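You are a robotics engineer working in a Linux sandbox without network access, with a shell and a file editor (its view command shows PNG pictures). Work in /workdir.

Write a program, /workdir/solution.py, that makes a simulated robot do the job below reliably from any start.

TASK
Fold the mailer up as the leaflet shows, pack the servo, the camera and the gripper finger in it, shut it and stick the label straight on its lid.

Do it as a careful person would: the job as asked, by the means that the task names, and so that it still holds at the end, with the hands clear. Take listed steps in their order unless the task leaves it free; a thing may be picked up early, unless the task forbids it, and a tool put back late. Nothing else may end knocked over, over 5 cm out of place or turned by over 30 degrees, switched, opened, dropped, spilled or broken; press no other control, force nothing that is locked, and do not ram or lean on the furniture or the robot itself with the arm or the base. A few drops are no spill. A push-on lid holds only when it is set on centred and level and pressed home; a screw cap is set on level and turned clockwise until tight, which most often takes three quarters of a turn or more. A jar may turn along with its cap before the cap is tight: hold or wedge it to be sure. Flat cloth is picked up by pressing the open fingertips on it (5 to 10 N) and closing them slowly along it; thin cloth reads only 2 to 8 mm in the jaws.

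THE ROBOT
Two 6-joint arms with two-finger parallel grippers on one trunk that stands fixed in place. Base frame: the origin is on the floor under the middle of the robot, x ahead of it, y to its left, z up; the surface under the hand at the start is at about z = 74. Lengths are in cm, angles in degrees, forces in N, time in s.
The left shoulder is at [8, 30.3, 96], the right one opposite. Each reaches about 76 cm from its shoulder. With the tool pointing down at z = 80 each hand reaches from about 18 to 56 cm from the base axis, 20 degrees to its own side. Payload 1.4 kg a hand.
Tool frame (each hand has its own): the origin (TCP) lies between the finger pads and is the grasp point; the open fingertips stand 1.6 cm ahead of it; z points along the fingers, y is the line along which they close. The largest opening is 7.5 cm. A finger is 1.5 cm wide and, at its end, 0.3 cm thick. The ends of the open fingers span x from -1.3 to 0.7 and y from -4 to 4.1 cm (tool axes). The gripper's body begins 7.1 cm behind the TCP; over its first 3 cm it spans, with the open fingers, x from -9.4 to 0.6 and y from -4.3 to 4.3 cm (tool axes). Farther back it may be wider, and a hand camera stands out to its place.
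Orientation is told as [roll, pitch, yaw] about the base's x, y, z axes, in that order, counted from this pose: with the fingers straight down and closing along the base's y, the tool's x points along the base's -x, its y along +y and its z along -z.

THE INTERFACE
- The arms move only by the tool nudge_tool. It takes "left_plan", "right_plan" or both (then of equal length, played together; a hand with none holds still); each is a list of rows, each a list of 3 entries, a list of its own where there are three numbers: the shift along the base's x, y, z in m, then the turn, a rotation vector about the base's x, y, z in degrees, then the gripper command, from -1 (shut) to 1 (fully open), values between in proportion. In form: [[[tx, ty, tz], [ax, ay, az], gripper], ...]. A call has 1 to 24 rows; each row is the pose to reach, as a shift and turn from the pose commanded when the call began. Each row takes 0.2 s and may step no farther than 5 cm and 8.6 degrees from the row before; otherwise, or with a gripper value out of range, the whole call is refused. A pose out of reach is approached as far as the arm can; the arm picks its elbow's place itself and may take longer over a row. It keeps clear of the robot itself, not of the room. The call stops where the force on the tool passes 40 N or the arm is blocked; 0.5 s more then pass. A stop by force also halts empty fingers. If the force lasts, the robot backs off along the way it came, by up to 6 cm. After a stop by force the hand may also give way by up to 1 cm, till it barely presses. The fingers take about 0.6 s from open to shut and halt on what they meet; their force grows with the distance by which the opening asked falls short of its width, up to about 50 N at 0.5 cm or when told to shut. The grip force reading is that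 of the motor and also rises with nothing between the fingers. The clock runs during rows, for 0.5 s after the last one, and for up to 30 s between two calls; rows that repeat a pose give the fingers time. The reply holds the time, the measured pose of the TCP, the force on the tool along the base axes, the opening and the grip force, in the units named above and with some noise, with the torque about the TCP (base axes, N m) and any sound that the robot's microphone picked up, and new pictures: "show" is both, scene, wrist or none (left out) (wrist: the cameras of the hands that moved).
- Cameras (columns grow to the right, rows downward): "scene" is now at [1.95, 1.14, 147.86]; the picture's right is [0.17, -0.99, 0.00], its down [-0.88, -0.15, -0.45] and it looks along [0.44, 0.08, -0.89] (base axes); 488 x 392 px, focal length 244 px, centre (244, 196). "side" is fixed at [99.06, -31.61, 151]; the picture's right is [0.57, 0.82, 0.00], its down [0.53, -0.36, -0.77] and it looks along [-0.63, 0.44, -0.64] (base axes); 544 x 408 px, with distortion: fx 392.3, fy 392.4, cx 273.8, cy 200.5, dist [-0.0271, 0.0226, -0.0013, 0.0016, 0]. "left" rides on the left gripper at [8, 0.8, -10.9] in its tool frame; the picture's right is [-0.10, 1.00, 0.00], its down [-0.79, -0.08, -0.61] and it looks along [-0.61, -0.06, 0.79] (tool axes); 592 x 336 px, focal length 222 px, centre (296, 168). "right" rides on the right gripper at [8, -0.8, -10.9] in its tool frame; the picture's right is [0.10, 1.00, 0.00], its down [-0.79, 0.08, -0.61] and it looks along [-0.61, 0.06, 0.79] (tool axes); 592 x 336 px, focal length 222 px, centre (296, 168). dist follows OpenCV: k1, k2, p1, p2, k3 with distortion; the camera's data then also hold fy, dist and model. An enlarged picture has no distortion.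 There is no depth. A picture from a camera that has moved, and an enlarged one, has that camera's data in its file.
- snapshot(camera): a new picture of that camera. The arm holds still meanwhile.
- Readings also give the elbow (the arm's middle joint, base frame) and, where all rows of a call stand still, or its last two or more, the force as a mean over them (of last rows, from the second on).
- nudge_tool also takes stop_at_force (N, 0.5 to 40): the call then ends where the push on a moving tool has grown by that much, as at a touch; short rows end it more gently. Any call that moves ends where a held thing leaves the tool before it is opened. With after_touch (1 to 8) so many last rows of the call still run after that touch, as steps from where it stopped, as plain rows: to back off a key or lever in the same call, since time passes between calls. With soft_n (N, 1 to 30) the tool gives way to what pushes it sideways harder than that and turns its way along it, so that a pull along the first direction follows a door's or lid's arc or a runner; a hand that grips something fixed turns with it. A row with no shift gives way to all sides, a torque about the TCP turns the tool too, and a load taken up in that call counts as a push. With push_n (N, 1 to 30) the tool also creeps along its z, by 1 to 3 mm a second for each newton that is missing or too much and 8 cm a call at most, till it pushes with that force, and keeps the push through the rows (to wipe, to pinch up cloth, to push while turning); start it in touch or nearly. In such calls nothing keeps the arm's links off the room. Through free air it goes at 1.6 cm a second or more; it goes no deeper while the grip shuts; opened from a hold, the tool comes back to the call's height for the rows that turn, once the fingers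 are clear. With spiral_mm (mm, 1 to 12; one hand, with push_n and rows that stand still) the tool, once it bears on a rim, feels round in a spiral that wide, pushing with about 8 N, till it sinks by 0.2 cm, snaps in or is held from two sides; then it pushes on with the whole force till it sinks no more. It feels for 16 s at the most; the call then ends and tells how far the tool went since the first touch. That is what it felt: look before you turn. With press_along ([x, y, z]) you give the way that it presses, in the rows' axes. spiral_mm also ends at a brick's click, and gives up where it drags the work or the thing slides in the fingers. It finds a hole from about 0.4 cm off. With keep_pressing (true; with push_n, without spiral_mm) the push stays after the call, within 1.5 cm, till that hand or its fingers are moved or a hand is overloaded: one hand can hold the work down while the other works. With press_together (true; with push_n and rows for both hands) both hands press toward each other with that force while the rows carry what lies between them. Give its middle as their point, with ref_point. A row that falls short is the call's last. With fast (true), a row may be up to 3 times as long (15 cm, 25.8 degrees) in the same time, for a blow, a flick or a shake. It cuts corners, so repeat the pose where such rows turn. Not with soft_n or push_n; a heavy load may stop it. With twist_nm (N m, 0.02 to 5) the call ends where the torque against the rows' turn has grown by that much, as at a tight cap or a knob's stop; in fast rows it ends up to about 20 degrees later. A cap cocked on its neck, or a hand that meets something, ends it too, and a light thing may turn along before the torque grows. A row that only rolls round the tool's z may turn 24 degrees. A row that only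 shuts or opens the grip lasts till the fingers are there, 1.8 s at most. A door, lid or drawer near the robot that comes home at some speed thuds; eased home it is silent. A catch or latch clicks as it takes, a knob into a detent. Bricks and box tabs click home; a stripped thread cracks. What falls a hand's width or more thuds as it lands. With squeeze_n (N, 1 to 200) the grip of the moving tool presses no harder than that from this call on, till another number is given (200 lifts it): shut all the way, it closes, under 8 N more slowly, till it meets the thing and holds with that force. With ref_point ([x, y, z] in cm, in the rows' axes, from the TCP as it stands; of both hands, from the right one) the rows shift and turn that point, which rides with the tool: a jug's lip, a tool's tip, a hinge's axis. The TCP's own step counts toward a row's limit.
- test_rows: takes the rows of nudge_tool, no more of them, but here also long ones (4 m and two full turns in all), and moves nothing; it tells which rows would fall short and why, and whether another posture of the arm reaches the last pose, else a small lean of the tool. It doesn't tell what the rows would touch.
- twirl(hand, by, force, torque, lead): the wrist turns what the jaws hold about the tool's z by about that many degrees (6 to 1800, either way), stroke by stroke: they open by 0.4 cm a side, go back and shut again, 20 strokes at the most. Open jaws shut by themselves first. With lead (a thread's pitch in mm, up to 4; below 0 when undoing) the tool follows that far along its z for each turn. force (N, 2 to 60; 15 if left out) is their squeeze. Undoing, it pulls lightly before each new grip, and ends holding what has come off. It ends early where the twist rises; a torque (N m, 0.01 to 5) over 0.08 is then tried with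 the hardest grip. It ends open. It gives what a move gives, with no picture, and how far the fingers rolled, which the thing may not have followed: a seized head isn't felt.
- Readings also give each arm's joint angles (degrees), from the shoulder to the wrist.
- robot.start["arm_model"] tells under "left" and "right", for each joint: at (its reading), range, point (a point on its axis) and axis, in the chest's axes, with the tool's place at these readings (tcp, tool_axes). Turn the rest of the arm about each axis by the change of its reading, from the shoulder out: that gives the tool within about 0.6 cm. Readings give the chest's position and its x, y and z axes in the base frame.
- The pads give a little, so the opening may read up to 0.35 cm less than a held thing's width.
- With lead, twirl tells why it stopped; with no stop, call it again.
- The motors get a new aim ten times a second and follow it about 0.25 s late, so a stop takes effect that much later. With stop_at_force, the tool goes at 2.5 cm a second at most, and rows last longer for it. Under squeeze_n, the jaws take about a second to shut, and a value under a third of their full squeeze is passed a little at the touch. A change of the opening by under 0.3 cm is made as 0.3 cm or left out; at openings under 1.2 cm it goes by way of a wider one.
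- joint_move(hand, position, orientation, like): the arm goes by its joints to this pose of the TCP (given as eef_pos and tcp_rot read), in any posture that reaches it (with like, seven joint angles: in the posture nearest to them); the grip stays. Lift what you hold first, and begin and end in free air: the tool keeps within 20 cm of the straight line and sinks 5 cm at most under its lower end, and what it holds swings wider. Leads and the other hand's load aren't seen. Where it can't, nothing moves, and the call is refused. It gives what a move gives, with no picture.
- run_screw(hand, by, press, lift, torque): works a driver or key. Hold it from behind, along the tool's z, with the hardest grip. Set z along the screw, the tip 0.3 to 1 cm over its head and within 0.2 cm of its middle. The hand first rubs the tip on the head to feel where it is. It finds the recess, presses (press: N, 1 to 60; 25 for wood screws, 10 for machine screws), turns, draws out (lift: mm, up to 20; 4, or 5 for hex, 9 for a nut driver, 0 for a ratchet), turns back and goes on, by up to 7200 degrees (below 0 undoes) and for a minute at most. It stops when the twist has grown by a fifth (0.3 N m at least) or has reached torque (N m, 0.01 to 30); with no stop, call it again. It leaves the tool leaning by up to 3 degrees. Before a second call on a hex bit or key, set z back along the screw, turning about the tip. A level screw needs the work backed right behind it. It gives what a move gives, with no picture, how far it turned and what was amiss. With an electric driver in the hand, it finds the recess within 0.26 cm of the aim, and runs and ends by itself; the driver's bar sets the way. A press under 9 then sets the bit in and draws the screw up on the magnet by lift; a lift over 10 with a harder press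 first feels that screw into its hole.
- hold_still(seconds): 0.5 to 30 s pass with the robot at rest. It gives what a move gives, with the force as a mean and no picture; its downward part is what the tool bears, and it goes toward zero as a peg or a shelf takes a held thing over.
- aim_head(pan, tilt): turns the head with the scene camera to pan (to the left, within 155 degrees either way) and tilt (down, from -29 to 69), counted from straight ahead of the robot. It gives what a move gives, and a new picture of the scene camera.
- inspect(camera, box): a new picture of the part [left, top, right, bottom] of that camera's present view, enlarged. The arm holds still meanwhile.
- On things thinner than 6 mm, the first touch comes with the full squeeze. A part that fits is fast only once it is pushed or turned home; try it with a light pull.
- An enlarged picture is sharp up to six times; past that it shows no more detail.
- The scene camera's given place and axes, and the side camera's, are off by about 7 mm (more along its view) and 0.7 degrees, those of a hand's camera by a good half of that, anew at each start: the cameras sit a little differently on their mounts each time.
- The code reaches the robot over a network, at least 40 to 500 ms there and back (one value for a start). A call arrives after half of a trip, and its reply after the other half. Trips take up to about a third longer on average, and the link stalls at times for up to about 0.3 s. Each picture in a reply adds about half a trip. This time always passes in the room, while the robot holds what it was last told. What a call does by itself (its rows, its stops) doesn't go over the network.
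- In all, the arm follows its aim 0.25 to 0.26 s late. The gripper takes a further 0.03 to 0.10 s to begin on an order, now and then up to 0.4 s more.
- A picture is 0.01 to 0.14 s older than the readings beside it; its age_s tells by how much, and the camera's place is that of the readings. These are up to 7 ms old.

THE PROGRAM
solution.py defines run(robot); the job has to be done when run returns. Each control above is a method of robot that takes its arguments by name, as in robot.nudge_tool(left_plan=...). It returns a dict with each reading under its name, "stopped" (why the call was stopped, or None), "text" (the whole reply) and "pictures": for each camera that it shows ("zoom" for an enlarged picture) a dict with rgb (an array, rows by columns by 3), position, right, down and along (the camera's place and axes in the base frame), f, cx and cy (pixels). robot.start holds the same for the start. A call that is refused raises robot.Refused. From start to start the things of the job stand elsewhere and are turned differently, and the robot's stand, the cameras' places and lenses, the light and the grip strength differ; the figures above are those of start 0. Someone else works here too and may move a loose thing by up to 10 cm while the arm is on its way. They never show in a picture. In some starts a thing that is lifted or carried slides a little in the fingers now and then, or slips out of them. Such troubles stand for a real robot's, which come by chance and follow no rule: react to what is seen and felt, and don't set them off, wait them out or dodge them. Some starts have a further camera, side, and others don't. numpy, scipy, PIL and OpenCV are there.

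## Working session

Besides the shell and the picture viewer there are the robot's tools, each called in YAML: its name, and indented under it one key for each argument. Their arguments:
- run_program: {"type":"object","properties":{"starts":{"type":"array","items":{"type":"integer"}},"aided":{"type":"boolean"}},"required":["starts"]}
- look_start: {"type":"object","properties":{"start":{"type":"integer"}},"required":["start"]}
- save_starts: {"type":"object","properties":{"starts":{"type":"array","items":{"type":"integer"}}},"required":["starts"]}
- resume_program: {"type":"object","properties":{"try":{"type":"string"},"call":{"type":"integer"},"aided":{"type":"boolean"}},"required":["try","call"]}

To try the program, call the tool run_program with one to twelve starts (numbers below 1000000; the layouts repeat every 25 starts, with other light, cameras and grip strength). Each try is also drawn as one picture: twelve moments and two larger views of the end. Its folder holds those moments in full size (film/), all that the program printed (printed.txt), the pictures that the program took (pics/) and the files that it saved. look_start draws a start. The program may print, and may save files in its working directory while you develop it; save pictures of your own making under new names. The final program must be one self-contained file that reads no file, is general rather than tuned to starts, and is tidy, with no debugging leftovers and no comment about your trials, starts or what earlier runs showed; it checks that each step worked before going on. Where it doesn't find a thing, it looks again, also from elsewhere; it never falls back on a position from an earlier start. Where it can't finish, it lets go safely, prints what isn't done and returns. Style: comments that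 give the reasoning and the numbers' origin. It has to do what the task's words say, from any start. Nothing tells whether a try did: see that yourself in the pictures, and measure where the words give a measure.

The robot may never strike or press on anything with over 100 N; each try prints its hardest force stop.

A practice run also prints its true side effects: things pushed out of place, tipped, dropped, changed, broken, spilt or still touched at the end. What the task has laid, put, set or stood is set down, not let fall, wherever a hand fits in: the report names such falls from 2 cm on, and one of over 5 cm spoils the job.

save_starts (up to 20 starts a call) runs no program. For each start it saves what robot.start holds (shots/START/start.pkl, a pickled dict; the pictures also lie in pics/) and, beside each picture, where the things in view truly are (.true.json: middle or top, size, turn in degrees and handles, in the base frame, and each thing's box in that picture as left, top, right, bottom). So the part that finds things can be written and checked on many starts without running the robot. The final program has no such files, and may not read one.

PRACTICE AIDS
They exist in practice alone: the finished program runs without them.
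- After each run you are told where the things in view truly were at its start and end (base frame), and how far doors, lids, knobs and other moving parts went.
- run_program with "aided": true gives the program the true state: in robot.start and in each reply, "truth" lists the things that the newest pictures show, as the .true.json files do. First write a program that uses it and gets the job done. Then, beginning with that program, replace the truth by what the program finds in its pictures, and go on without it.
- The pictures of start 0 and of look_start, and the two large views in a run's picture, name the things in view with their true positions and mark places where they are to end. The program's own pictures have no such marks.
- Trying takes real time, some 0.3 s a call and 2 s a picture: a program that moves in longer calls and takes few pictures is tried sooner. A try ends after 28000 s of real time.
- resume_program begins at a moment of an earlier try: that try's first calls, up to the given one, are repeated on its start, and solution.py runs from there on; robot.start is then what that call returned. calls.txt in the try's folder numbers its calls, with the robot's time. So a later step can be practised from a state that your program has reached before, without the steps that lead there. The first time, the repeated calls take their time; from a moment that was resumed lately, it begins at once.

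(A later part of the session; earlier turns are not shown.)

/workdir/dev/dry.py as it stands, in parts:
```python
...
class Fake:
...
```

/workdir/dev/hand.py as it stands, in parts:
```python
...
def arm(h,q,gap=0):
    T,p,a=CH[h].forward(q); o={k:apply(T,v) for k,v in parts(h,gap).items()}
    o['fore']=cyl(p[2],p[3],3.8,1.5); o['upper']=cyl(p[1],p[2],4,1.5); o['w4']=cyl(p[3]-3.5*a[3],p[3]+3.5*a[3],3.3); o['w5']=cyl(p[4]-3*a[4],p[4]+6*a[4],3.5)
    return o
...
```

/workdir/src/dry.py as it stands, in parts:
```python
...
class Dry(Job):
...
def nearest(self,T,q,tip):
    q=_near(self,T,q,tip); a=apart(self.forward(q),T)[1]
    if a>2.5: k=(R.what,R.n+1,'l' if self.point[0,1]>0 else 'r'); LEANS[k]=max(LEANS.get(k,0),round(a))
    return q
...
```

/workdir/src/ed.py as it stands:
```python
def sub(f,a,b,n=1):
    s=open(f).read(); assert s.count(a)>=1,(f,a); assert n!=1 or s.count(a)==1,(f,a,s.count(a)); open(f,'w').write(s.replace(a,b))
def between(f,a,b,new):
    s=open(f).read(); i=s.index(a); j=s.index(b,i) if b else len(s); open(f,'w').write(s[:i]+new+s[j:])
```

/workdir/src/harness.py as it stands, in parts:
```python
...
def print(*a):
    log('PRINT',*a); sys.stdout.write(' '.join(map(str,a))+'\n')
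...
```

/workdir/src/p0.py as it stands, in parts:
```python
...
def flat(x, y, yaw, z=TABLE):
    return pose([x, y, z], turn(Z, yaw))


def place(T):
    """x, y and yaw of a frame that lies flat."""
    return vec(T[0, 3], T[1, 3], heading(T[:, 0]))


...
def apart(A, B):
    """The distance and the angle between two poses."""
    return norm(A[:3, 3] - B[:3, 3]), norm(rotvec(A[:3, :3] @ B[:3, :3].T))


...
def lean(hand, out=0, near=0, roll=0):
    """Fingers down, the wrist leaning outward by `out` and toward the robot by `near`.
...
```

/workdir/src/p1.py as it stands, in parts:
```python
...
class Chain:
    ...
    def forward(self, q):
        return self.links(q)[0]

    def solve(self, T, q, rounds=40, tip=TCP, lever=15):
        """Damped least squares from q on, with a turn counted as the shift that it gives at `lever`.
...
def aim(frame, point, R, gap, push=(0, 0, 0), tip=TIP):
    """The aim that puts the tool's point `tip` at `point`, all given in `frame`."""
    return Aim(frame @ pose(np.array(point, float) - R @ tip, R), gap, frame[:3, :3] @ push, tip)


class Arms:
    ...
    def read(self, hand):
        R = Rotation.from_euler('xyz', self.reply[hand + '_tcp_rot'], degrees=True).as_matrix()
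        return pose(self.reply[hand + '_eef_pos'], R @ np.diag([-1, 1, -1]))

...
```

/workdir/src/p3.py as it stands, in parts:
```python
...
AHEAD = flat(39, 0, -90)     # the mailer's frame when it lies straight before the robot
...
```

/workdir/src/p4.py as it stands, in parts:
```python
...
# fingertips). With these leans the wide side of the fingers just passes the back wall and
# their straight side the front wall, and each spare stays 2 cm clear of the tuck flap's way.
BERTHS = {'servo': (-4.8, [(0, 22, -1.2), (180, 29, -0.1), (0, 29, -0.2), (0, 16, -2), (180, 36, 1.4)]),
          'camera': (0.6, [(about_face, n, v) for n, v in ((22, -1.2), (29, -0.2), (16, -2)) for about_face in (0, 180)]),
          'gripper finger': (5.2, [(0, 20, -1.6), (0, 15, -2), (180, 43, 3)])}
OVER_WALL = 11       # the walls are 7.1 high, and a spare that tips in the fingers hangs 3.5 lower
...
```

```bash
cd /workdir/src; cat p2.py
```

```text
# ---------------------------------------------------------------- the mailer's shape

CARD = 0.28    # its thickness


def box(u0, u1, v0, v1):
    return [(u0, v0), (u1, v0), (u1, v1), (u0, v1)]


def cut_panels():
    """name: (parent, a point on the crease, the crease's axis, outline), measured on the blank."""
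    def mirrored(half):
        return half + [(-u, v) for u, v in half[::-1]]

    panels = {
        'floor': (None, None, None, box(-9.83, 9.83, -6.15, 6.15)),
        'front': ('floor', (0, -6.15), (-1, 0),
                  mirrored([(9.49, -6.15), (9.49, -12.97), (1.1, -12.97), (0.78, -12.2), (0.1, -11.87)])),
        'back': ('floor', (0, 6.15), (1, 0), box(-9.49, 9.49, 6.15, 12.95)),
        'lid': ('back', (0, 12.95), (1, 0), box(-8.72, 8.72, 12.95, 24.89)),
        'flap': ('lid', (0, 24.89), (1, 0),
                 mirrored([(8.22, 24.89), (8.22, 28.8), (7.92, 29.93), (7.1, 30.75), (6, 31.05)]))}
    ear = [(9.49, 6.45), (14.9, 6.45), (15.28, 6.85), (15.28, 11.17), (12.75, 12.52), (9.49, 12.78)]
    wing = [(8.72, 13.2), (10, 13.45), (11.3, 14.15), (12.4, 15.05), (13.6, 16.6), (14.6, 18.2),
            (14.6, 22.15), (8.72, 24.2)]
    inner = [(17.31, 5.9), (24, 5.55), (24, 4.4), (24.25, 4.2), (24.25, 2.2), (24, 2)]
    for hand, s in SIDE.items():
        for name, parent, crease, outline in (
                ('front ear', 'front', 9.49, [(u, -v) for u, v in ear]),
                ('back ear', 'back', 9.49, ear),
                ('wing', 'lid', 8.72, wing),
                ('wall', 'floor', 9.83, box(9.83, 16.64, -6.28, 6.28)),
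                ('rim', f'{hand} wall', 16.64, box(16.64, 17.31, -5.9, 5.9)),
                ('inner', f'{hand} rim', 17.31, inner + [(u, -v) for u, v in inner[::-1]])):
            panels[f'{hand} {name}'] = parent, (s * crease, 0), (0, -s), [(s * u, v) for u, v in outline]
    return panels


PANELS = cut_panels()
OUTLINES = [np.array(panel[3], float) for panel in PANELS.values()]


def folded(M, folds):
    """The frames of all panels, for a floor at M and creases bent by `folds`."""
    frames = {}
    for name, (parent, point, axis, _) in PANELS.items():
        frames[name] = M if parent is None else frames[parent]
        if folds.get(name):
            frames[name] = frames[name] @ about(vec(*point, CARD / 2), vec(*axis, 0), folds[name])
    return np.array(list(frames.values()))


def along_edges(outlines, spacing=0.6):
    """Points along the outlines' longer edges: the outline's number, the point, the edge's way."""
    found = []
    for i, outline in enumerate(outlines):
        for a, b in zip(outline, np.roll(outline, -1, 0)):
            length = norm(b - a)
            if length > 0.9:
                found += [(i, *(a + s * unit(b - a)), 0, *unit(b - a), 0)
                          for s in np.linspace(0.3, length - 0.3, int(length / spacing))]
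    found = np.array(found)
    return found[:, 0].astype(int), found[:, 1:4], found[:, 4:]


EDGE_PANEL, EDGE_POINT, EDGE_WAY = along_edges(OUTLINES)


def carried(frames, panel, points):
    return np.einsum('nij,nj->ni', frames[panel, :3, :3], points) + frames[panel, :3, 3]


def raised(outline, z):
    return np.c_[outline, np.full(len(outline), z)]


def paint(image, corners, value=1):
    """Fills a polygon whose corners are given in pixels from the picture's corner."""
    cv2.fillPoly(image, [np.round(np.clip(corners - 0.5, -4000, 4000) * 16).astype(np.int32)], value, shift=4)


# ---------------------------------------------------------------- pictures

class View:
    """A picture, with colours evened out by the green table top, and its camera's pose."""

    def __init__(self, picture):
        self.given = pose(picture['position'], np.c_[picture['right'], picture['down'], picture['along']])
        self.T, self.f, self.centre = self.given, picture['f'], vec(picture['cx'], picture['cy'])
        rgb = cv2.GaussianBlur(picture['rgb'].astype(np.float32), (0, 0), 0.7) + 4
        red, blue = rgb[..., 0] / rgb[..., 1], rgb[..., 2] / rgb[..., 1]
        top = (red < 0.92) & (red > 0.72) & (blue < 0.97) & (blue > 0.76) & (rgb[..., 1] > 50)
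        # In neutral light the top has 0.83 of its green in red and 0.86 in blue; card 1.2 and 0.75.
        known = top.mean() > 0.02
        self.red = red * (0.83 / np.median(red[top]) if known else 1)
        self.blue = blue * (0.86 / np.median(blue[top]) if known else 1)
        self.light = rgb[..., 1] / (np.median(rgb[..., 1][top]) if known else 130)

    def project(self, points, T=None):
        seen = apply(inv(self.T if T is None else T), points)
        return seen[..., :2] / np.maximum(seen[..., 2:], 1) * self.f + self.centre

    def on_level(self, pixels, z):
        """Where the rays through these pixels meet the level z."""
        rays = np.insert((pixels - self.centre) / self.f, 2, 1, axis=-1) @ self.T[:3, :3].T
        return self.T[:3, 3] + rays * (z - self.T[2, 3]) / np.minimum(rays[..., 2:], -0.05)

    def sample(self, image, pixels, order=1):
        return map_coordinates(image, [pixels[..., 1] - 0.5, pixels[..., 0] - 0.5], order=order, cval=np.nan)

    def colours(self, pixels=None):
        """Masks by colour; bounds lie midway between the colours, grey being (1, 1)."""
        red, blue, light = (c if pixels is None else self.sample(c, pixels)
                            for c in (self.red, self.blue, self.light))
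        grey = (red > 0.92) & (red < 1.12) & (blue > 0.9)
        return {'seen': ~np.isnan(red),
                'table': (red < 0.92) & (red > 0.7) & (blue < 0.96) & (light > 0.4),
                'card': (red > 1.1) & (red < 1.55) & (blue < 0.88) & (blue > 0.55) & (light > 0.15),
                'yellow': (red > 1) & (red < 1.45) & (blue < 0.55) & (light > 0.5),
                'orange': (red > 1.55) & (light > 0.25),
                'silver': grey & (light > 0.6),
                'white': grey & (light > 1.05),
                'dark': light < 0.55}

    def from_above(self, chart):
        return self.colours(self.project(chart.points()))

    def silhouette(self, frames):
        shape = np.zeros(self.red.shape, np.uint8)
        for T, outline in zip(frames, OUTLINES):
            for z in (0, CARD):
                paint(shape, self.project(apply(T, raised(outline, z))))
        return shape.astype(np.float32)

    def fingertip(self, guess):
        """The apex of a dark finger that rises from below within 16 pixels of the guess."""
        u, v = np.round(guess).astype(int) - 16
        window = self.light[v:v + 40, u:u + 33]
        behind, finger = np.median(window[:5]), np.percentile(window[-10:], 15)
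        if behind < 1.8 * finger:
            return None
        parts = cv2.connectedComponents((window < (behind + finger) / 2).astype(np.uint8))[1]
        rows, columns = np.nonzero(parts == np.bincount(parts[-1][parts[-1] > 0], minlength=2).argmax())
        top = rows.min()
        pointed = top >= 3 and (rows < top + 4).sum() <= 30
        return vec(u + columns[rows < top + 3].mean() + 0.5, v + top) if pointed else None

    def card_edges(self, frames, reach):
        """Where the mailer's outline passes from card to table, within `reach` pixels.

        Gives the panel and the point on it, the pixel found and the outline's normal there.
        """
        shape = self.silhouette(frames)
        low, high, ahead = (self.project(carried(frames, EDGE_PANEL, EDGE_POINT + d))
                            for d in (0, CARD * Z, 0.05 * EDGE_WAY))
        normal = (ahead - low)[:, ::-1] * [-1, 1]
        normal /= np.linalg.norm(normal, axis=1)[:, None] + 1e-9
        mid = (low + high) / 2
        margin = 3 + np.abs(((high - low) * normal).sum(1))[:, None] / 2
        normal[self.sample(shape, mid + margin * normal) > 0.5] *= -1
        upper = ((high - low) * normal).sum(1) > 0
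        pixel = np.where(upper[:, None], high, low)
        outer = (self.sample(shape, pixel - 3 * normal) > 0.5)
        for d in (2, 3.5, 5):
            outer &= self.sample(shape, pixel + d * normal) < 0.5
        which = np.flatnonzero(outer)
        steps = np.arange(-reach - 3, reach + 3.01, 0.5)
        line = pixel[which, None] + steps[:, None] * normal[which, None]
        colour = self.colours(line)
        # A crossing has card 3 px on its inner side and table 3 px on its outer side.
        crossing = colour['card'][:, :-12] & colour['table'][:, 12:]
        green = 1 / (1 + self.sample(self.red, line))
        found, offset = [], []
        for i in np.flatnonzero(crossing.any(1)):
            ks = np.flatnonzero(crossing[i])
            run = min(np.split(ks, np.flatnonzero(np.diff(ks) > 1) + 1), key=lambda r: abs(steps[r + 6].mean()))
            k = run[len(run) // 2]
            ramp = green[i, k:k + 13]
            found.append(which[i])
            offset.append(steps[k] + 0.5 * (np.clip((ramp[-1] - ramp) / (ramp[-1] - ramp[0]), 0, 1).sum() - 0.5))
        point = EDGE_POINT[found] + CARD * Z * upper[found, None]
        return EDGE_PANEL[found], point, pixel[found] + np.array(offset)[:, None] * normal[found], normal[found]

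    def edge_errors(self, edges, frames, T=None):
        panel, point, pixel, normal = edges
        return ((self.project(carried(frames, panel, point), T) - pixel) * normal).sum(1)


class Chart:
    """A level grid in the base frame; its columns run along x and its rows along y."""

    def __init__(self, low, high, cell, z=TABLE):
        self.low, self.cell, self.z = np.array(low, float), cell, z
        self.shape = tuple(np.round((np.array(high) - self.low) / cell).astype(int)[::-1])

    def points(self):
        rows, columns = np.indices(self.shape)
        return np.dstack([*np.moveaxis(self.point(np.dstack([columns, rows]) + 0.5), 2, 0),
                          np.full(self.shape, self.z)])

    def point(self, pixel):
        return self.low + np.array(pixel) * self.cell

    def pixel(self, point):
        return (np.array(point)[..., :2] - self.low) / self.cell

    def at(self, image, point):
        pixel = np.clip(self.pixel(point).astype(int), 0, np.array(self.shape[::-1]) - 1)
        return image[pixel[..., 1], pixel[..., 0]]


def stamp(outlines, yaw, cell, half, smear=(0, 0)):
    """Outlines turned by yaw, drawn about the middle of a square of 2 * half + 1 cells."""
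    image = np.zeros((2 * half + 1,) * 2, np.uint8)
    for share in np.linspace(0, 1, 1 + int(norm(smear) / cell)):
        for outline in outlines:
            paint(image, (np.array(outline) @ turn(Z, yaw)[:2, :2].T + share * np.array(smear)) / cell + half + 0.5)
    return image.astype(np.float32)


def grown(image, cells):
    return cv2.dilate(image, cv2.getStructuringElement(cv2.MORPH_ELLIPSE, (2 * cells + 1,) * 2))


def overlap(mask, template):
    """At each cell, the share of the template that falls on the mask when centred there."""
    return cv2.filter2D(mask.astype(np.float32), -1, template / template.sum(), borderType=cv2.BORDER_CONSTANT)


def best_match(chart, yaws, score_at):
    """The best score over all cells and yaws, and the frame that has it."""
    best = -np.inf, None
    for yaw in yaws:
        _, score, _, cell = cv2.minMaxLoc(score_at(yaw))
        if score > best[0]:
            best = score, flat(*chart.point(np.array(cell) + 0.5), yaw)
    return best


def spot_mailer(view, M, folds, turns, reach):
    """The mailer to about a centimetre, within `reach` of M: card in its outline, table around it."""
    outlines = [(apply(inv(M), view.on_level(view.project(apply(T, raised(outline, CARD))), TABLE)))[:, :2]
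                for T, outline in zip(folded(M, folds), OUTLINES)]
    chart = Chart(M[:2, 3] - reach - 35, M[:2, 3] + reach + 35, 0.7)
    colour = view.from_above(chart)
    too_far = np.abs(chart.points() - M[:3, 3])[..., :2].max(2) > reach

    def score_at(yaw):
        inside = stamp(outlines, yaw, chart.cell, 60)
        return (overlap(colour['card'], inside) - 2 * overlap(colour['table'], inside)
                + overlap(colour['table'], grown(inside, 3) - inside) - too_far)

    return best_match(chart, place(M)[2] + np.array(turns), score_at)


def likeliest_folds(view, M, folds, loose):
    """Scans the loose creases (name: lowest, highest) for the angles whose outline fits best.

    Where card hides behind card several angles fit alike: then the expected one stays.
    """
    colour = view.colours()
    area = (norm(view.T[:3, 3] - M[:3, 3]) / view.f) ** 2    # of a pixel, in square cm
    weights = area * (colour['card'].astype(np.float32) - colour['table'])
    expected = [folds.get(name, 0) for name in loose]

    def score(angles):
        covered = np.vdot(view.silhouette(folded(M, {**folds, **dict(zip(loose, angles))})), weights)
        return covered - 0.04 * np.abs(np.subtract(angles, expected)).sum()

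    choices = [[angle, *range(low, high + 1, 6)] for angle, (low, high) in zip(expected, loose.values())]
    return {**folds, **dict(zip(loose, max(itertools.product(*choices), key=score)))}


def fit_mailer(view, M, folds, loose=(), reaches=(12, 6, 3, 2.5)):
    """Fits the floor's place, and the creases named in `loose`, to the outline.

    Gives the frame, all creases and the number of outline points that agree to a pixel.
    """
    spread = vec(1.5, 1.5, 5, *[3] * len(loose))

    def state(x):
        bends = {name: folds.get(name, 0) + more for name, more in zip(loose, x[3:])}
        return flat(*(place(M) + x[:3])), {**folds, **bends}

    def errors(x):
        return np.r_[view.edge_errors(edges, folded(*state(x))), x / spread]

    x = np.zeros(len(spread))
    for reach in reaches:
        edges = view.card_edges(folded(*state(x)), reach)
        x = least_squares(errors, x, loss='cauchy', f_scale=max(0.6, reach / 4), x_scale=spread, max_nfev=12).x
    return *state(x), int((np.abs(errors(x)[:-len(x)]) < 1).sum())


def nudged(x):
    return pose(x[:3], from_rotvec(x[3:]))


def fit_robot(models, scene, shots, touches, M):
    """Fits the arms, the cameras' mounts and the blank to pictures of the flat blank.

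    shots holds (hand, joint angles, tool pose as read, opening, view). The open fingertips
    in these pictures tie each hand's camera to its tool. touches holds (hand, joint angles,
    tool pose as read) with the fingertips on the blank. Gives the arms, the mounts, the
    blank and, for each picture, the number of outline points that agree.
    """
    # How far each may be off: six joints, the arm's foot and the camera, for each hand; then
    # the scene camera and the blank. These are the stated errors of readings and mounts.
    spread = vec(*([1.2, 1.2, 1.2, 2.5, 2.5, 4] + [0.7] * 3 + [0.4] * 9) * 2, *[0.7] * 6, 3, 3, 5, 0.05)
    views = [scene] + [shot[-1] for shot in shots]
    unbend = [inv(models[hand].forward(q)) for hand, q, *_ in shots]
    fingertips = [(hand, q, inv(models[hand].forward(q)) @ read @ pose(TIP)) for hand, q, read in touches]
    tips = []
    for hand, _, read, gap, view in shots:
        for s in (-1, 1):
            apex = apply(read, [0.51, s * (gap / 2 + 0.2), 1.49])    # the corner that the camera sees
            pixel = view.fingertip(view.project(apex, view.given))
            if pixel is not None:
                tips.append((hand, view, apex, pixel))

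    def state(x):
        chain, mount = {}, {'scene': nudged(x[36:42])}
        for hand, y in zip(HANDS, x[:36].reshape(2, 18)):
            foot = pose(models[hand].point[0])
            chain[hand], mount[hand] = models[hand].bent(y[:6], foot @ nudged(y[6:12]) @ inv(foot)), nudged(y[12:])
        tools = [chain[hand].forward(q) @ back for (hand, q, *_), back in zip(shots, unbend)]
        cameras = [scene.given @ mount['scene']]
        cameras += [fix @ view.given @ mount[hand] for fix, (hand, *_, view) in zip(tools, shots)]
        return chain, mount, flat(*(place(M) + x[42:45]), TABLE + x[45]), cameras, tools

    def errors(x):
        chain, mount, blank, cameras, tools = state(x)
        frames = folded(blank, {})
        outline = [v.edge_errors(e, frames, T) for v, e, T in zip(views, edges, cameras)]
        fingers = [1.5 * (view.project(apex, view.given @ mount[hand]) - pixel) for hand, view, apex, pixel in tips]
        # The tool is read to within some millimetres.
        shifts = [apply(fix, shot[2][:3, 3]) - shot[2][:3, 3] for fix, shot in zip(tools, shots)]
        levels = vec(*((chain[hand].forward(q) @ tip)[2, 3] for hand, q, tip in fingertips)) - TABLE - CARD
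        # A picture's points err together, so that the known spreads weigh as much as 9 of them.
        return outline + fingers + shifts + [20 * levels, 3 * x / spread]

    x = np.zeros(len(spread))
    for reach in (36, 24, 12, 6, 3):
        blank, cameras = state(x)[2:4]
        for view, T in zip(views, cameras):
            view.T = T
        edges = [view.card_edges(folded(blank, {}), reach) for view in views]
        x = least_squares(lambda y: np.concatenate(errors(y)), x, x_scale=spread, loss='soft_l1',
                          f_scale=max(0.7, reach / 6), max_nfev=8).x
    return *state(x)[:3], [int((np.abs(e) < 2).sum()) for e in errors(x)[:len(views)]]


# ---------------------------------------------------------------- the spares and the label

def disc(x, y, radius):
    return [(x + radius * cos(a), y + radius * sin(a)) for a in range(0, 360, 30)]


# Each spare lies 1.8 high, with x along its length. All is measured in pictures from above:
# its outline, its colours, the marks on its top, where to grip it (and turned about), its width there.
SPARE_HEIGHT = 1.8
SPARES = {
    'servo': dict(outline=[box(-1.95, 1.95, -2.1, 1.2), box(-2.7, 2.7, 0.2, 0.5), box(0.7, 1.3, 1.2, 2)],
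                  colours=('dark', 'yellow'), mark=('yellow', [box(-1.5, 1.5, -2, 0.3)]),
                  grips=((-0.9, -0.45), (-0.8, -0.45)), width=3.3),
    'camera': dict(outline=[box(-3.25, 3.25, -1.55, 1.55)],
                   colours=('silver',), mark=('dark', [disc(-2.05, 0, 0.7), disc(2.05, 0, 0.7)]),
                   grips=((-1.3, 0), (1.3, 0)), width=3.1),
    'gripper finger': dict(outline=[[(-4, -1.2), (4, -1.4), (4, -0.7), (-1.7, 1.45), (-4, 1.45)]],
                           colours=('orange',), mark=('orange', [box(-3.9, -1.7, -1.1, 1.35)]),
                           grips=((-2.85, 0.1), (-2.35, 0.1)), width=2.65)}
SURE, LIKELY = 2.9, 2.2                # scores of spot_spare; a spare in plain sight gets 3.4
LABEL_LEVEL = TABLE + 7.5
LABEL = box(-3, 3, -4, 4)             # its free end, at -y, overhangs the feeder
FEEDER = box(-6, 6, -1.7, 10.2)       # in the label's frame


def spot_spare(view, name, low, high):
    """A spare's frame and its score, from 0 to about 4: a coarse search, then a fine one."""
    spare = SPARES[name]
    yaws = range(0, 360, 12)
    for cell in (0.3, 0.1):
        chart = Chart(low, high, cell, TABLE + SPARE_HEIGHT)
        colour = view.from_above(chart)
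        ground = colour['table'] | colour['card']
        own = np.any([colour[c] for c in spare['colours']], 0)
        # Seen from above at the level of its top, its sides stretch toward the camera.
        camera = view.T[:3, 3] - vec(*(np.add(low, high) / 2), TABLE)
        smear = camera[:2] / camera[2] * SPARE_HEIGHT

        def score_at(yaw):
            half = int(7.5 / cell)
            top, whole = (stamp(spare['outline'], yaw, cell, half, s) for s in ((0, 0), smear))
            return (overlap(own, top) + overlap(colour[spare['mark'][0]], stamp(spare['mark'][1], yaw, cell, half))
                    - overlap(ground, whole) + 2 * overlap(ground, grown(whole, round(0.6 / cell)) - whole))

        score, frame = best_match(chart, yaws, score_at)
        low, high, yaws = frame[:2, 3] - 8, frame[:2, 3] + 8, place(frame)[2] + np.r_[-14:15:2, 166:195:2]
    return score, frame


def spot_label(view, low, high):
    """The label's frame on its feeder, to half a centimetre, and its score, from 0 to about 2."""
    chart = Chart(low, high, 0.4, LABEL_LEVEL)
    colour = view.from_above(chart)

    def score_at(yaw):
        label, feeder = (stamp([outline], yaw, chart.cell, 32) for outline in (LABEL, FEEDER))
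        return overlap(colour['white'], label) + overlap(colour['dark'] | ~colour['white'] & ~colour['table']
                                                         & ~colour['card'] & colour['seen'], feeder * (1 - label))

    score, frame = best_match(chart, range(0, 360, 6), score_at)
    return score, pose([0, 0, LABEL_LEVEL - TABLE]) @ frame


def fit_label(view, frame, rise):
    """Fits a label's frame to its bright edge; its height may be off by about `rise`.

    Also gives the share of its edge that agrees to 1.5 pixels.
    """
    _, point, way = along_edges([np.array(LABEL, float)], 0.3)
    spread = vec(1, 1, 8, rise)

    def state(x):
        return pose(frame[:3, 3] + x[[0, 1, 3]], turn(Z, x[2]) @ frame[:3, :3])

    def errors(x):
        return np.r_[((view.project(apply(state(x), point)) - edge) * normal).sum(1)[clear], x / spread]

    x = np.zeros(4)
    bright = np.nan_to_num(view.light * np.minimum(view.blue, 1))
    for reach in (0.9, 0.5, 0.3):
        pixel, ahead, outside = (view.project(apply(state(x), point + d))
                                 for d in (0, 0.05 * way, reach * np.cross(way, Z)))
        normal = (ahead - pixel)[:, ::-1] * [-1, 1]
        normal /= np.linalg.norm(normal, axis=1)[:, None]
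        steps = np.linspace(-1, 1, 41)
        line = pixel[:, None] + steps[:, None] * (outside - pixel)[:, None]
        profile = np.nan_to_num(view.sample(bright, line))
        fall = np.clip(profile[:, :-1] - profile[:, 1:], 0, None) ** 3
        clear = profile[:, :20].max(1) > 1.25 * profile[:, 20:].min(1)
        edge = ((line[:, 1:] + line[:, :-1]) / 2 * fall[..., None]).sum(1) / (fall.sum(1)[:, None] + 1e-12)
        x = least_squares(errors, x, loss='cauchy', f_scale=4 * reach, x_scale=spread).x
    return state(x), (np.abs(errors(x)[:-4]) < 1.5).sum() / len(point)


def spot_held_label(view, frame):
    """fit_label for a label that may lie 2 cm and 24 degrees from `frame`."""
    inside = raised(list(itertools.product(np.linspace(-2.7, 2.7, 7), np.linspace(-1, 3.7, 6))), 0)

    def whiteness(F):
        return view.colours(view.project(apply(F, inside)))['silver'].mean()

    guesses = [pose(frame[:3, 3] + u * frame[:3, 0] + v * frame[:3, 1], turn(Z, yaw) @ frame[:3, :3])
               for u, v, yaw in itertools.product(np.linspace(-2, 2, 9), (0, -0.7, 0.7, -1.4), range(-24, 25, 8))]
    guesses.sort(key=lambda F: 0.002 * apart(F, frame)[1] + 0.02 * apart(F, frame)[0] - whiteness(F))
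    return max((fit_label(view, F, 0.003) for F in guesses[:3]), key=lambda fit: fit[1])
```

```bash
cd /workdir/src; cat harness.py; cat /tmp/lab.py; cat /tmp/rel.py; cat fake.py
```

```text
# ======== development harness
import pickle,glob,os,time,traceback,sys
np.set_printoptions(legacy='1.25',suppress=True,precision=1,linewidth=250)
LOG=open('log.txt','w',buffering=1)
def log(*a): LOG.write(' '.join(map(str,a))+'\n')
SHORT={'mailer front wall':'F','mailer back wall':'B','mailer lid':'lid','mailer tuck flap':'flap'}
MINE={'front':'F','back':'B','lid':'lid','flap':'flap'}
for sd in HANDS:
    for a,m,b_ in (('front ear','front ear','fe'),('back ear','back ear','be'),('outer wall','wall','o'),('wall top','rim','t'),('inner wall','inner','i'),('lid wing','wing','w')):
        SHORT[f'mailer {sd} {a}']=MINE[f'{sd} {m}']=sd[0].upper()+b_
class Proxy:
    def __init__(s,robot,n=0): s.robot=robot; s.start=robot.start; s.Refused=robot.Refused; s.n=n; s.truth={}; s.shown={}; s.t=0; s.pics=[]; s.text=''
    def __getattr__(s,name):
        def f(**k):
            r=getattr(s.robot,name)(**k); s.n+=1; s.t=r.get('t',s.t)
            for t in r.get('truth') or []: s.truth[t['name']]=t
            s.text=s.text*(name=='joint_move')+' '.join(l[:110] for l in r['text'].split('\n') if l and not l.startswith(('t:','left_','right_','chest','head','left joints allow','right joints allow','truth','taken','stops so')) and 'times; it has' not in l and 'Enlarged' not in l)
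            for c,p in (r.get('pictures') or {}).items(): s.pics.append((s.n,c,p))
            return r
        return f
    def news(s):
        o=''
        for k,t in s.truth.items():
            if k in SHORT:
                if abs(t['now']-s.shown.get(k,0))>2.5: s.shown[k]=t['now']; o+=f" {SHORT[k]}={t['now']:.0f}"
            elif k in ('mailer','label',*SPARES):
                v=vec(*t['centre'],t['yaw']/4,t['tilt']/4)
                if np.abs(v-s.shown.get(k,0)).max()>0.35: s.shown[k]=v; o+=f" {k[:3].upper()}({v[0]:.1f},{v[1]:.1f},{v[2]-74:.1f},{t['yaw']:.0f}"+(f",t{t['tilt']})" if t['tilt'] else ')')
        return o
def caller():
    return ''
    names=[f.name for f in traceback.extract_stack() if f.name not in ('go','both','against','<lambda>','caller','look','approach','pinch','carry','dev_run','run','<module>','attempt','take_','step')]
    return names[-1][:14] if names else ''
def _go(self,**k):
    P=self.arms.robot
    try: return Bench.go(self,**k)
    finally:
        o=''; F=self.M if self.M is not None else AHEAD
        for h in HANDS:
            if h in k:
                R=F[:3,:3].T; f=lambda v,p:','.join(f'{x:.{p}f}' for x in v)
                o+=f" {h[0]}[{f(apply(inv(F)@self.arms.true(h),self.arms.aim[h].tip),1)}] e[{f(R@self.arms.miss(h),1)}] F[{f(R@self.arms.force(h),0)}] g{self.arms.gap(h):.2f}"
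                a=R@rotvec(self.arms.true(h)[:3,:3]@self.arms.aim[h].T[:3,:3].T)
                if norm(a)>3 and norm(self.arms.aim[h].push)>4: o+=f" a[{f(a,0)}]"
        log(P.n,caller(),o.replace('-0.0','0').replace('0.0','0').replace('-0,','0,').replace('-0]','0]'),P.news(),P.text)
Job.go=_go
def _look(self,loose=None):
    P=self.arms.robot; moved=Bench.look(self,loose); t=P.truth.get('mailer')
    err=place(self.M)-[*t['centre'][:2],t['yaw']] if t else np.zeros(3); err[2]=wrap(err[2])
    log(P.n,'LOOK',place(self.M),'err',err,'n',self.dbg,'moved' if moved else '',{MINE[k]:round(self.folds.get(k,0)) for k in loose or ()} or '')
    return moved
_fit=fit_mailer
def fit_mailer(*a,**k):
    r=_fit(*a,**k); Job.dbg=r[2]; return r
Job.look=_look
def print(*a):
    log('PRINT',*a); sys.stdout.write(' '.join(map(str,a))+'\n')
for _n in ('roll_inner_wall','seat_inner_wall'):
    def _w(self,hand,_n=_n): log('---',_n,hand); return getattr(Folder,_n)(self,hand)
    setattr(Job,_n,_w)
_lal=Job.look_at_lid
def lal(self):
    r=_lal(self); log('   LID',self.folds['lid'],self.folds['flap'],r); return r
Job.look_at_lid=lal
_spot=spot_spare
def spot_spare(view,name,low,high):
    s,F=_spot(view,name,low,high); t=PROXY.truth.get(name)
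    err=place(F)-[*t['centre'][:2],t['yaw']] if t else np.zeros(3); err[2]=wrap(err[2])
    log(PROXY.n,'SPOT',name,f'{s:.2f}',place(F),'err',err); return s,F
_fl=fit_label
def fit_label(view,frame,rise):
    F,s=_fl(view,frame,rise); t=PROXY.truth.get('label')
    log(PROXY.n,'LABEL',f'{s:.2f}',place(F),f'{F[2,3]:.2f}',(t['centre'],t['yaw']) if t else ''); return F,s
_fr=fit_robot
def fit_robot(models,scene,shots,touches,M):
    r=_fr(models,scene,shots,touches,M); log('TOUCH',vec(*[(r[0][h].forward(q)@inv(models[h].forward(q))@T@pose(TIP))[2,3]-74.28 for h,q,T in touches])); t=PROXY.truth.get('mailer')
    log('CAL',place(r[2]),(t['centre'],t['yaw']) if t else '',r[3],{h:models[h].at-r[0][h].at for h in HANDS}); return r
def dev_run(robot,resume=None,until=None,tries=1,shots=()):
    """resume: (run folder, step number)"""
    global PROXY
    first=(0,0); states={}; key=lambda k:k if isinstance(k,tuple) else (k,0)
    if isinstance(resume,list):
        def off(c):
            st=pickle.load(open(f'/workdir/runs/{c[0]}/states.pkl','rb')); r=pickle.loads(st[key(c[1])][1])['arms']['reply']
            return sum(np.abs(np.subtract(r[k],robot.start[k])).sum() for k in ('left_joint angles','right_joint angles','t'))
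        resume=min(resume,key=off); log('RESUME',resume,off(resume))
        if len(resume)>3: until=resume[3]
    if resume:
        states=pickle.load(open(f'/workdir/runs/{resume[0]}/states.pkl','rb')); states={key(k):v for k,v in states.items()}; first=key(resume[1]); n,blob=states[first]; states={k:v for k,v in states.items() if k<=first}
        PROXY=Proxy(robot,n); job=Job.__new__(Job); d=pickle.loads(blob); arms=Arms.__new__(Arms); arms.__dict__=d.pop('arms'); job.__dict__=d; job.arms=arms; arms.robot=PROXY
        if 'left_eef_pos' in robot.start: arms.reply=robot.start
        def rebuild(cls,dd): o=cls.__new__(cls); o.__dict__=dd; return o
        arms.model={h:rebuild(Chain,c) for h,c in arms.model.items()}; arms.chain={h:rebuild(Chain,c) for h,c in arms.chain.items()}; arms.aim={h:rebuild(Aim,c) for h,c in arms.aim.items()}
        job.overview=job.overview and rebuild(View,job.overview); job.hold={h:rebuild(Aim,c) for h,c in job.hold.items()}
    else: PROXY=Proxy(robot); job=Job(PROXY)
    job.dbg=0
    def keep(i):
        d=dict(job.__dict__); a=dict(job.arms.__dict__); a.pop('robot'); a['reply']={k:v for k,v in a['reply'].items() if k!='pictures'}
        for k in ('model','chain','aim'): a[k]={h:v.__dict__ for h,v in a[k].items()}
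        d['arms']=a; d['overview']=job.overview and job.overview.__dict__; d.pop('dbg',0); d['hold']={h:v.__dict__ for h,v in job.hold.items()}
        states[i]=(PROXY.n,pickle.dumps(d)); pickle.dump(states,open('states.pkl','wb'))
    del job.dbg
    if resume and len(resume)>2 and resume[2]:
        log('=== special',time.strftime('%H:%M:%S'))
        try: globals()[resume[2]](job)
        except Exception as e: log(traceback.format_exc()[-700:])
        log('=== end',time.strftime('%H:%M:%S')); return
    try:
        for i,(what,moves) in enumerate(job.steps()):
            if i<first[0]: continue
            if i==until: keep((i,0)); break
            for k in range(tries):
                try:
                    for j,move in enumerate(moves):
                        if k==0 and (i,j)<first: continue
                        if (i,j) not in states or k==0: keep((i,j))
                        log(f'=== {i},{j} {what} call {PROXY.n} t {PROXY.t:.0f}',time.strftime('%H:%M:%S'))
                        move()
                    break
                except (Failed,robot.Refused) as e:
                    log('FAILED',repr(e)); 
                    if k==tries-1: raise
                    job.back_off()
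        log(f'=== end call {PROXY.n} t {PROXY.t:.0f}',time.strftime('%H:%M:%S'))
    except Exception as e:
        log(traceback.format_exc()[-700:] if not isinstance(e,Failed) else ''); print('STOP',repr(e))
    log('STATE',' '.join(f"{SHORT[k]}={t['now']:.0f}" for k,t in PROXY.truth.items() if k in SHORT))
def shot(job,cam='side',margin=13,at=(0,0,4),name=''):
    P=job.arms.robot; pic=P.robot.snapshot(camera=cam)['pictures'][cam]; P.n+=1
    if cam in ('side','scene'):
        v=View(pic); c=v.project(apply(job.M,at)); h,w=pic['rgb'].shape[:2]; r=margin*v.f/norm(apply(job.M,at)-v.T[:3,3])
        b=[c[0]-r,c[1]-r*h/w,c[0]+r,c[1]+r*h/w]; pic=P.inspect(camera=cam,box=[int(max(x,0)) for x in b])['pictures']['zoom']
    cv2.imwrite(f'z{P.n:03d}_{cam}{name}.png',(255*(pic['rgb'][:,:,::-1]/255.)**0.65).astype(np.uint8))
import sys
sys.argv=['x','[]','-q']
exec(open('/workdir/src/dry.py').read())
import hand
R=fake.Fake(0); R.what=''; J=Dry(R); ch=J.arms.chain['right']
def show(g):
    q=ch.at
    start=aim(AHEAD,[38,-14,26],lean('right',0,8,10),0).T
    for s in (0,.2,.4,.6,.8): q=ch.solve(between(start,g.T,s),q)[0]
    try: q=ch.nearest(g.T,q,g.tip)
    except Failed: return ' FAIL'
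    m=np.minimum(q-ch.range[:,0],ch.range[:,1]-q)
    A=hand.arm('right',q,0); d={k:np.hypot(np.maximum(p[:,0]-15,0),np.maximum(p[:,2]-89.5,0)).min() for k,p in A.items() if k not in ('upper',)}
    k=min(d,key=d.get)
    return f' | J{m.argmin()+1}:{m.min():2.0f} J6 {q[5]:4.0f} dev {apart(ch.forward(q),g.T)[1]:.0f} {k} {d[k]:.1f}'
for M in (flat(43.5,1,-80),flat(42,1,-80),flat(42,1,-90),flat(44,1,-80),flat(44,1,-90),flat(46,1,-80)):
    for nm,p,near in (('low',(2.5,-2.1,7.5),68),('back',(2.5,-5.5,7.8),68),('low62',(2.5,-2.1,7.5),62),('away',(12,-7,13),50)):
        print(place(M),f'{nm:6}',*[show(aim(M,p,lean('right',o,near,r),0)) for o,r in ((0,90),(0,-90),(10,-90),(-10,-90))])
import re,sys,glob,numpy as np
for d in sorted(glob.glob('/workdir/runs/1[0][0-9]_*')+glob.glob('/workdir/runs/09[0-9]_*')+glob.glob('/workdir/runs/08[0-9]_*')):
    try: L=open(d+'/log.txt').read().split('\n')
    except: continue
    st={}; out=[]; 
    for l in L:
        for k,a in re.findall(r'(MAI|SER|CAM|GRI)\(([^)]*)\)',l): st[k]=[float(x) for x in a.split(',')[:4]]
        if l.startswith('=== 15,0') or l.startswith('=== 17,1'):
            if len(st)<4: continue
            m=st['MAI']; c,s=np.cos(np.radians(m[3])),np.sin(np.radians(m[3]))
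            o=''
            for k in ('SER','CAM','GRI'):
                dx,dy=st[k][0]-m[0],st[k][1]-m[1]; o+=f' {k}({dx*c+dy*s:5.1f},{-dx*s+dy*c:5.1f},{(st[k][3]-m[3]+180)%360-180:4.0f})'
            out.append(l[4:8]+o+f' M{m[3]:.0f}')
    if out:
        print(d[-13:], 'NOTSHUT' if any('not shut' in l for l in L) else '')
        for o in out[:2]: print('    ',o)
# kinematic stand-in for the robot: checks reach, hand-hand and hand-body clearance
import sys,pickle,os,runpy,json,glob,numpy as np
sys.path.insert(0,'/workdir/dev')
from base import *
import hand
from lay import truth
np.set_printoptions(legacy='1.25',suppress=True,precision=1,linewidth=200)
class Fake:
    class Refused(Exception): pass
    def __init__(s,n):
        s.start=pickle.load(open(f'/workdir/shots/{n}/start.pkl','rb')); s.start['truth']=list(truth(n).values()); s.r=dict(s.start); s.r['text']=''; s.n=0; s.fake=n
        s.ch={h:Chain(s.start['arm_model'][h],np.array(s.start['chest position'])) for h in HANDS}
        s.T={h:pose(s.r[h+'_eef_pos'],from_rpy(s.r[h+'_tcp_rot'])) for h in HANDS}
        s.q={h:np.array(s.r[h+'_joint angles'])[[0,1,3,4,5,6]] for h in HANDS}; s.watch=None; s.check=True
    def nudge_tool(s,left_plan=None,right_plan=None,**k):
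        s.r=dict(s.r); s.n+=1; T0=dict(s.T); N=len(left_plan or right_plan); worst={}
        for i in range(N):
            for h,pl in (('left',left_plan),('right',right_plan)):
                if pl is None: continue
                d,a,g=pl[i]; T=pose(T0[h][:3,3]+100*np.array(d),from_rotvec(a)@T0[h][:3,:3]); q,e=s.ch[h].solve(T,s.q[h])
                if e>0.1: print('ROW SHORT',s.n,h,i,T[:3,3].round(1),q.round(0),e)
                s.T[h],s.q[h]=T,q
                s.r[h+'_eef_pos']=T[:3,3].tolist(); s.r[h+'_tcp_rot']=to_rpy(T[:3,:3]).tolist(); s.r[h+'_joint angles']=np.insert(q,2,0).tolist(); s.r[h+'_finger_gap']=3.75*(g+1)
            if hasattr(s,'__dict__') and 'rec' in s.__dict__: s.rec.append((s.what,s.n,dict(s.T),dict(s.q),{h:s.r[h+'_finger_gap'] for h in HANDS}))
            if s.check and (N-1-i)%3==0:
                A={h:hand.arm(h,s.q[h],s.r[h+'_finger_gap']) for h in HANDS}; found=[]
                if np.linalg.norm(s.T['left'][:3,3]-s.T['right'][:3,3])<45:
                    d=hand.dist(A['left'],A['right'])
                    if d[0]<3: found.append((f'hands {d[1]}-{d[2]}',d[0]))
                for h,pl in (('left',left_plan),('right',right_plan)):
                    if pl is None: continue
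                    for kp,p in A[h].items():
                        db=np.hypot(np.maximum(p[:,0]-15,0),np.maximum(p[:,2]-89.5,0)).min()
                        if db<1 and kp not in('upper','fore'): found.append((f'{h[0]} {kp}-beam',db))
                    m=np.minimum(s.q[h]-s.ch[h].range[:,0],s.ch[h].range[:,1]-s.q[h])
                    if s.q[h][2]<50: found.append((f'{h[0]} elbow',s.q[h][2]))
                    if m.min()<5: found.append((f'{h[0]} J{m.argmin()+1}',m.min()))
                    if s.watch: found+=s.watch(h,A[h],s.T[h],s.r[h+'_finger_gap'])
                for kk,d in found: worst[kk]=min(worst.get(kk,99),d)
        if worst: print('  ',s.n,' '.join(f'[{k} {d:.1f}]' for k,d in worst.items()))
        s.r['t']+=0.5+0.2*N
        return s.r
    def __getattr__(s,n):
        if n.startswith('__'): raise AttributeError(n)
        def f(**k):
            s.n+=1; r=dict(s.r); r['pictures']=dict(s.start['pictures'],zoom=s.start['pictures']['scene']); return r
        return f
if __name__=='__main__':
    os.makedirs('/tmp/dry',exist_ok=True); os.chdir('/tmp/dry')
    R=Fake(int(sys.argv[1])); runpy.run_path('/workdir/solution.py')['run'](R); print('dry ok',R.r['t'])
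```

```bash
cd /workdir/src; cat ed.py; python3 - <<'E'
import sys; sys.path.insert(0,'/workdir/src')
from ed import *
sub('p4.py',"'camera': (0.6, [","'camera': (5, [")
sub('p4.py',"'gripper finger': (5.2, [","'gripper finger': (0.2, [")
sub('p4.py',"""# their straight side the front wall, and each spare stays 2 cm clear of the tuck flap's way.
""","""# their straight side the front wall, and each spare stays 2 cm clear of the tuck flap's way.
# At the steepest lean the gripper's body sinks below the side walls, so that spare goes in the middle.
""")
E
cat > /tmp/lab.py <<'E'
import sys
sys.argv=['x','[]','-q']
exec(open('/workdir/src/dry.py').read())
import hand
R=fake.Fake(0); R.what=''; J=Dry(R); ch=J.arms.chain['right']
def show(g):
    q=ch.at
    start=aim(AHEAD,[38,-14,26],lean('right',0,8,10),0).T
    for s in (0,.2,.4,.6,.8): q=ch.solve(between(start,g.T,s),q)[0]
    try: q=ch.nearest(g.T,q,g.tip)
    except Failed: return ' FAIL'
    m=np.minimum(q-ch.range[:,0],ch.range[:,1]-q)
    A=hand.arm('right',q,0); d={k:np.hypot(np.maximum(p[:,0]-15,0),np.maximum(p[:,2]-89.5,0)).min() for k,p in A.items() if k not in ('upper',)}
    k=min(d,key=d.get); P=np.vstack([p for k_,p in A.items() if k_ not in('upper','fore')])
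    return f' | J{m.argmin()+1}:{m.min():2.0f} dev {apart(ch.forward(q),g.T)[1]:.0f} {k} {d[k]:.1f} x{P[:,0].min():.1f}'
for M in (flat(43.5,1,-80),flat(41.8,1,-80),flat(41.8,1,-90)):
    for nm,p,near in (('hi68',(2.5,-1.8,11.5),68),('low68',(2.5,-2.1,7.5),68),('back68',(2.5,-5.5,7.8),68),('low63',(2.5,-2.1,7.5),63),('back58',(2.5,-5.5,7.8),58),('back52',(2.5,-5.5,7.8),52),('away',(12,-7,13),50)):
        print(place(M),f'{nm:6}',*[show(aim(M,p,lean('right',o,near,r),0)) for o,r in ((0,90),(10,-90))])
E
cd /tmp; python3 lab.py; sed -n 1,80p /workdir/dev/hand.py
```

```text
def sub(f,a,b,n=1):
    s=open(f).read(); assert s.count(a)>=1,(f,a); assert n!=1 or s.count(a)==1,(f,a,s.count(a)); open(f,'w').write(s.replace(a,b))
def between(f,a,b,new):
    s=open(f).read(); i=s.index(a); j=s.index(b,i) if b else len(s); open(f,'w').write(s[:i]+new+s[j:])
[ 43.5   1.  -80. ] hi68    | J3:44 dev 0 w4 4.5 x16.6  | J6:17 dev 0 w4 4.6 x17.8
[ 43.5   1.  -80. ] low68   | J4:36 dev 0 w4 1.9 x16.4  | J4:11 dev 0 w4 2.6 x17.5
[ 43.5   1.  -80. ] back68  | J4:36 dev 0 w4 0.1 x13.6  | J4: 7 dev 0 w4 0.0 x14.4
[ 43.5   1.  -80. ] low63   | J3:45 dev 0 w4 3.6 x17.2  | J6:15 dev 0 w4 4.0 x18.3
[ 43.5   1.  -80. ] back58  | J3:42 dev 0 w5 3.7 x15.3  | J6:11 dev 0 w4 3.5 x16.1
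[ 43.5   1.  -80. ] back52  | J3:46 dev 0 w5 5.3 x16.5  | J6: 9 dev 0 w4 5.9 x17.4
[ 43.5   1.  -80. ] away    | J3:30 dev 0 w5 9.4 x15.9  | J3:18 dev 0 cam 9.8 x17.4
[ 41.8   1.  -80. ] hi68    | J3:41 dev 0 w4 3.9 x15.3  | J6:16 dev 0 w4 3.5 x16.2
[ 41.8   1.  -80. ] low68   | J4:36 dev 0 w4 0.7 x15.0  | J4: 9 dev 0 w4 1.1 x16.0
[ 41.8   1.  -80. ] back68  | J3:37 dev 0 w4 0.1 x12.3  | J4: 4 dev 0 w4 0.0 x13.0
[ 41.8   1.  -80. ] low63   | J3:43 dev 0 w4 2.6 x15.8  | J6:13 dev 0 w4 2.6 x16.7
[ 41.8   1.  -80. ] back58  | J3:41 dev 0 w5 2.1 x13.9  | J6: 9 dev 0 w4 2.7 x14.6
[ 41.8   1.  -80. ] back52  | J3:44 dev 0 w5 3.7 x15.1  | J6: 7 dev 0 w4 5.1 x15.8
[ 41.8   1.  -80. ] away    | J3:28 dev 0 w5 8.2 x14.5  | J3:15 dev 0 cam 8.6 x15.7
[ 41.8   1.  -90. ] hi68    | J5:33 dev 0 w5 4.5 x15.9  | J6: 8 dev 0 w4 3.0 x15.0
[ 41.8   1.  -90. ] low68   | J5:32 dev 0 w4 1.7 x15.7  | J6: 7 dev 0 w4 0.1 x14.7
[ 41.8   1.  -90. ] back68  | J5:29 dev 0 w5 0.5 x13.0  | J6: 4 dev 0 w4 0.0 x12.0
[ 41.8   1.  -90. ] low63   | J5:36 dev 0 w4 3.6 x16.5  | J6: 4 dev 0 w4 1.7 x15.5
[ 41.8   1.  -90. ] back58  | J5:37 dev 0 w5 2.1 x14.6  | J6: 4 dev 5 w4 2.1 x13.5
[ 41.8   1.  -90. ] back52  | J5:43 dev 0 w5 3.8 x15.8  | J6: 4 dev 8 w4 4.4 x14.7
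[ 41.8   1.  -90. ] away    | J3:35 dev 0 w5 7.0 x14.0  | J6: 4 dev 0 w5 7.6 x12.5
from base import *
import pickle
from scipy.spatial import cKDTree
ST=pickle.load(open('/workdir/shots/9/start.pkl','rb'))
CH={h:Chain(ST['arm_model'][h],np.array(ST['chest position'])) for h in HANDS}
def boxpts(lo,hi,s=0.7):
    g=np.stack(np.meshgrid(*[np.linspace(a,b,max(2,int((b-a)/s)+1)) for a,b in zip(lo,hi)],indexing='ij'),-1).reshape(-1,3)
    return g[((np.abs(g-lo)<1e-6)|(np.abs(g-hi)<1e-6)).any(1)]
def cyl(a,b,r,s=1.0):
    a=np.array(a,float);b=np.array(b,float);d=unit(b-a);x=unit(np.cross(d,[0.3,0.5,0.8]));y=np.cross(d,x)
    t=np.linspace(0,2*np.pi,int(6.3*r/s),endpoint=False)
    ring=np.outer(np.cos(t),x)+np.outer(np.sin(t),y)
    return np.vstack([a+l*d+r*ring for l in np.linspace(0,np.linalg.norm(b-a),int(np.linalg.norm(b-a)/s)+2)]+[e+k*r*ring for e in (a,b) for k in (0,.35,.7)])
def finger(sg,gap):
    P=[]
    for z in np.arange(1.6,-7.1,-0.4):
        x0=np.interp(-z,[-1.6,-1.2,3.4,4.5,7.1],[-0.4,-1.0,-5,-9.4,-9.4]); th=np.interp(-z,[-1.6,7.1],[0.3,1.8])
        for x in np.linspace(x0,0.65,max(3,int((0.65-x0)/0.5))): P+=[(x,sg*gap/2,z),(x,sg*(gap/2+th),z)]
    return np.array(P)
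def parts(h,gap=0):
    s=1 if h=='left' else -1
    return dict(fa=finger(1,gap),fb=finger(-1,gap),body=boxpts(vec(-9.4,-4.3,-10.1),vec(0.6,4.3,-7.1)),motor=cyl([-4.4,0,-10],[-4.4,0,-19],3.2),
                cam=boxpts(vec(6.3,s*0.8-2.1,-14.5),vec(10.3,s*0.8+2.1,-10.5)),stalk=cyl([0,0,-11],[7,0,-13],1))
def arm(h,q,gap=0):
    T,p,a=CH[h].forward(q); o={k:apply(T,v) for k,v in parts(h,gap).items()}
    o['fore']=cyl(p[2],p[3],3.8,1.5); o['upper']=cyl(p[1],p[2],4,1.5); o['w4']=cyl(p[3]-3.5*a[3],p[3]+3.5*a[3],3.3); o['w5']=cyl(p[4]-3*a[4],p[4]+6*a[4],3.5)
    return o
def dist(A,B):
    best=(99,)
    for kb,b in B.items():
        t=cKDTree(b)
        for ka,a in A.items():
            d=t.query(a)[0].min()
            if d<best[0]: best=(round(d,1),ka,kb)
    return best
```

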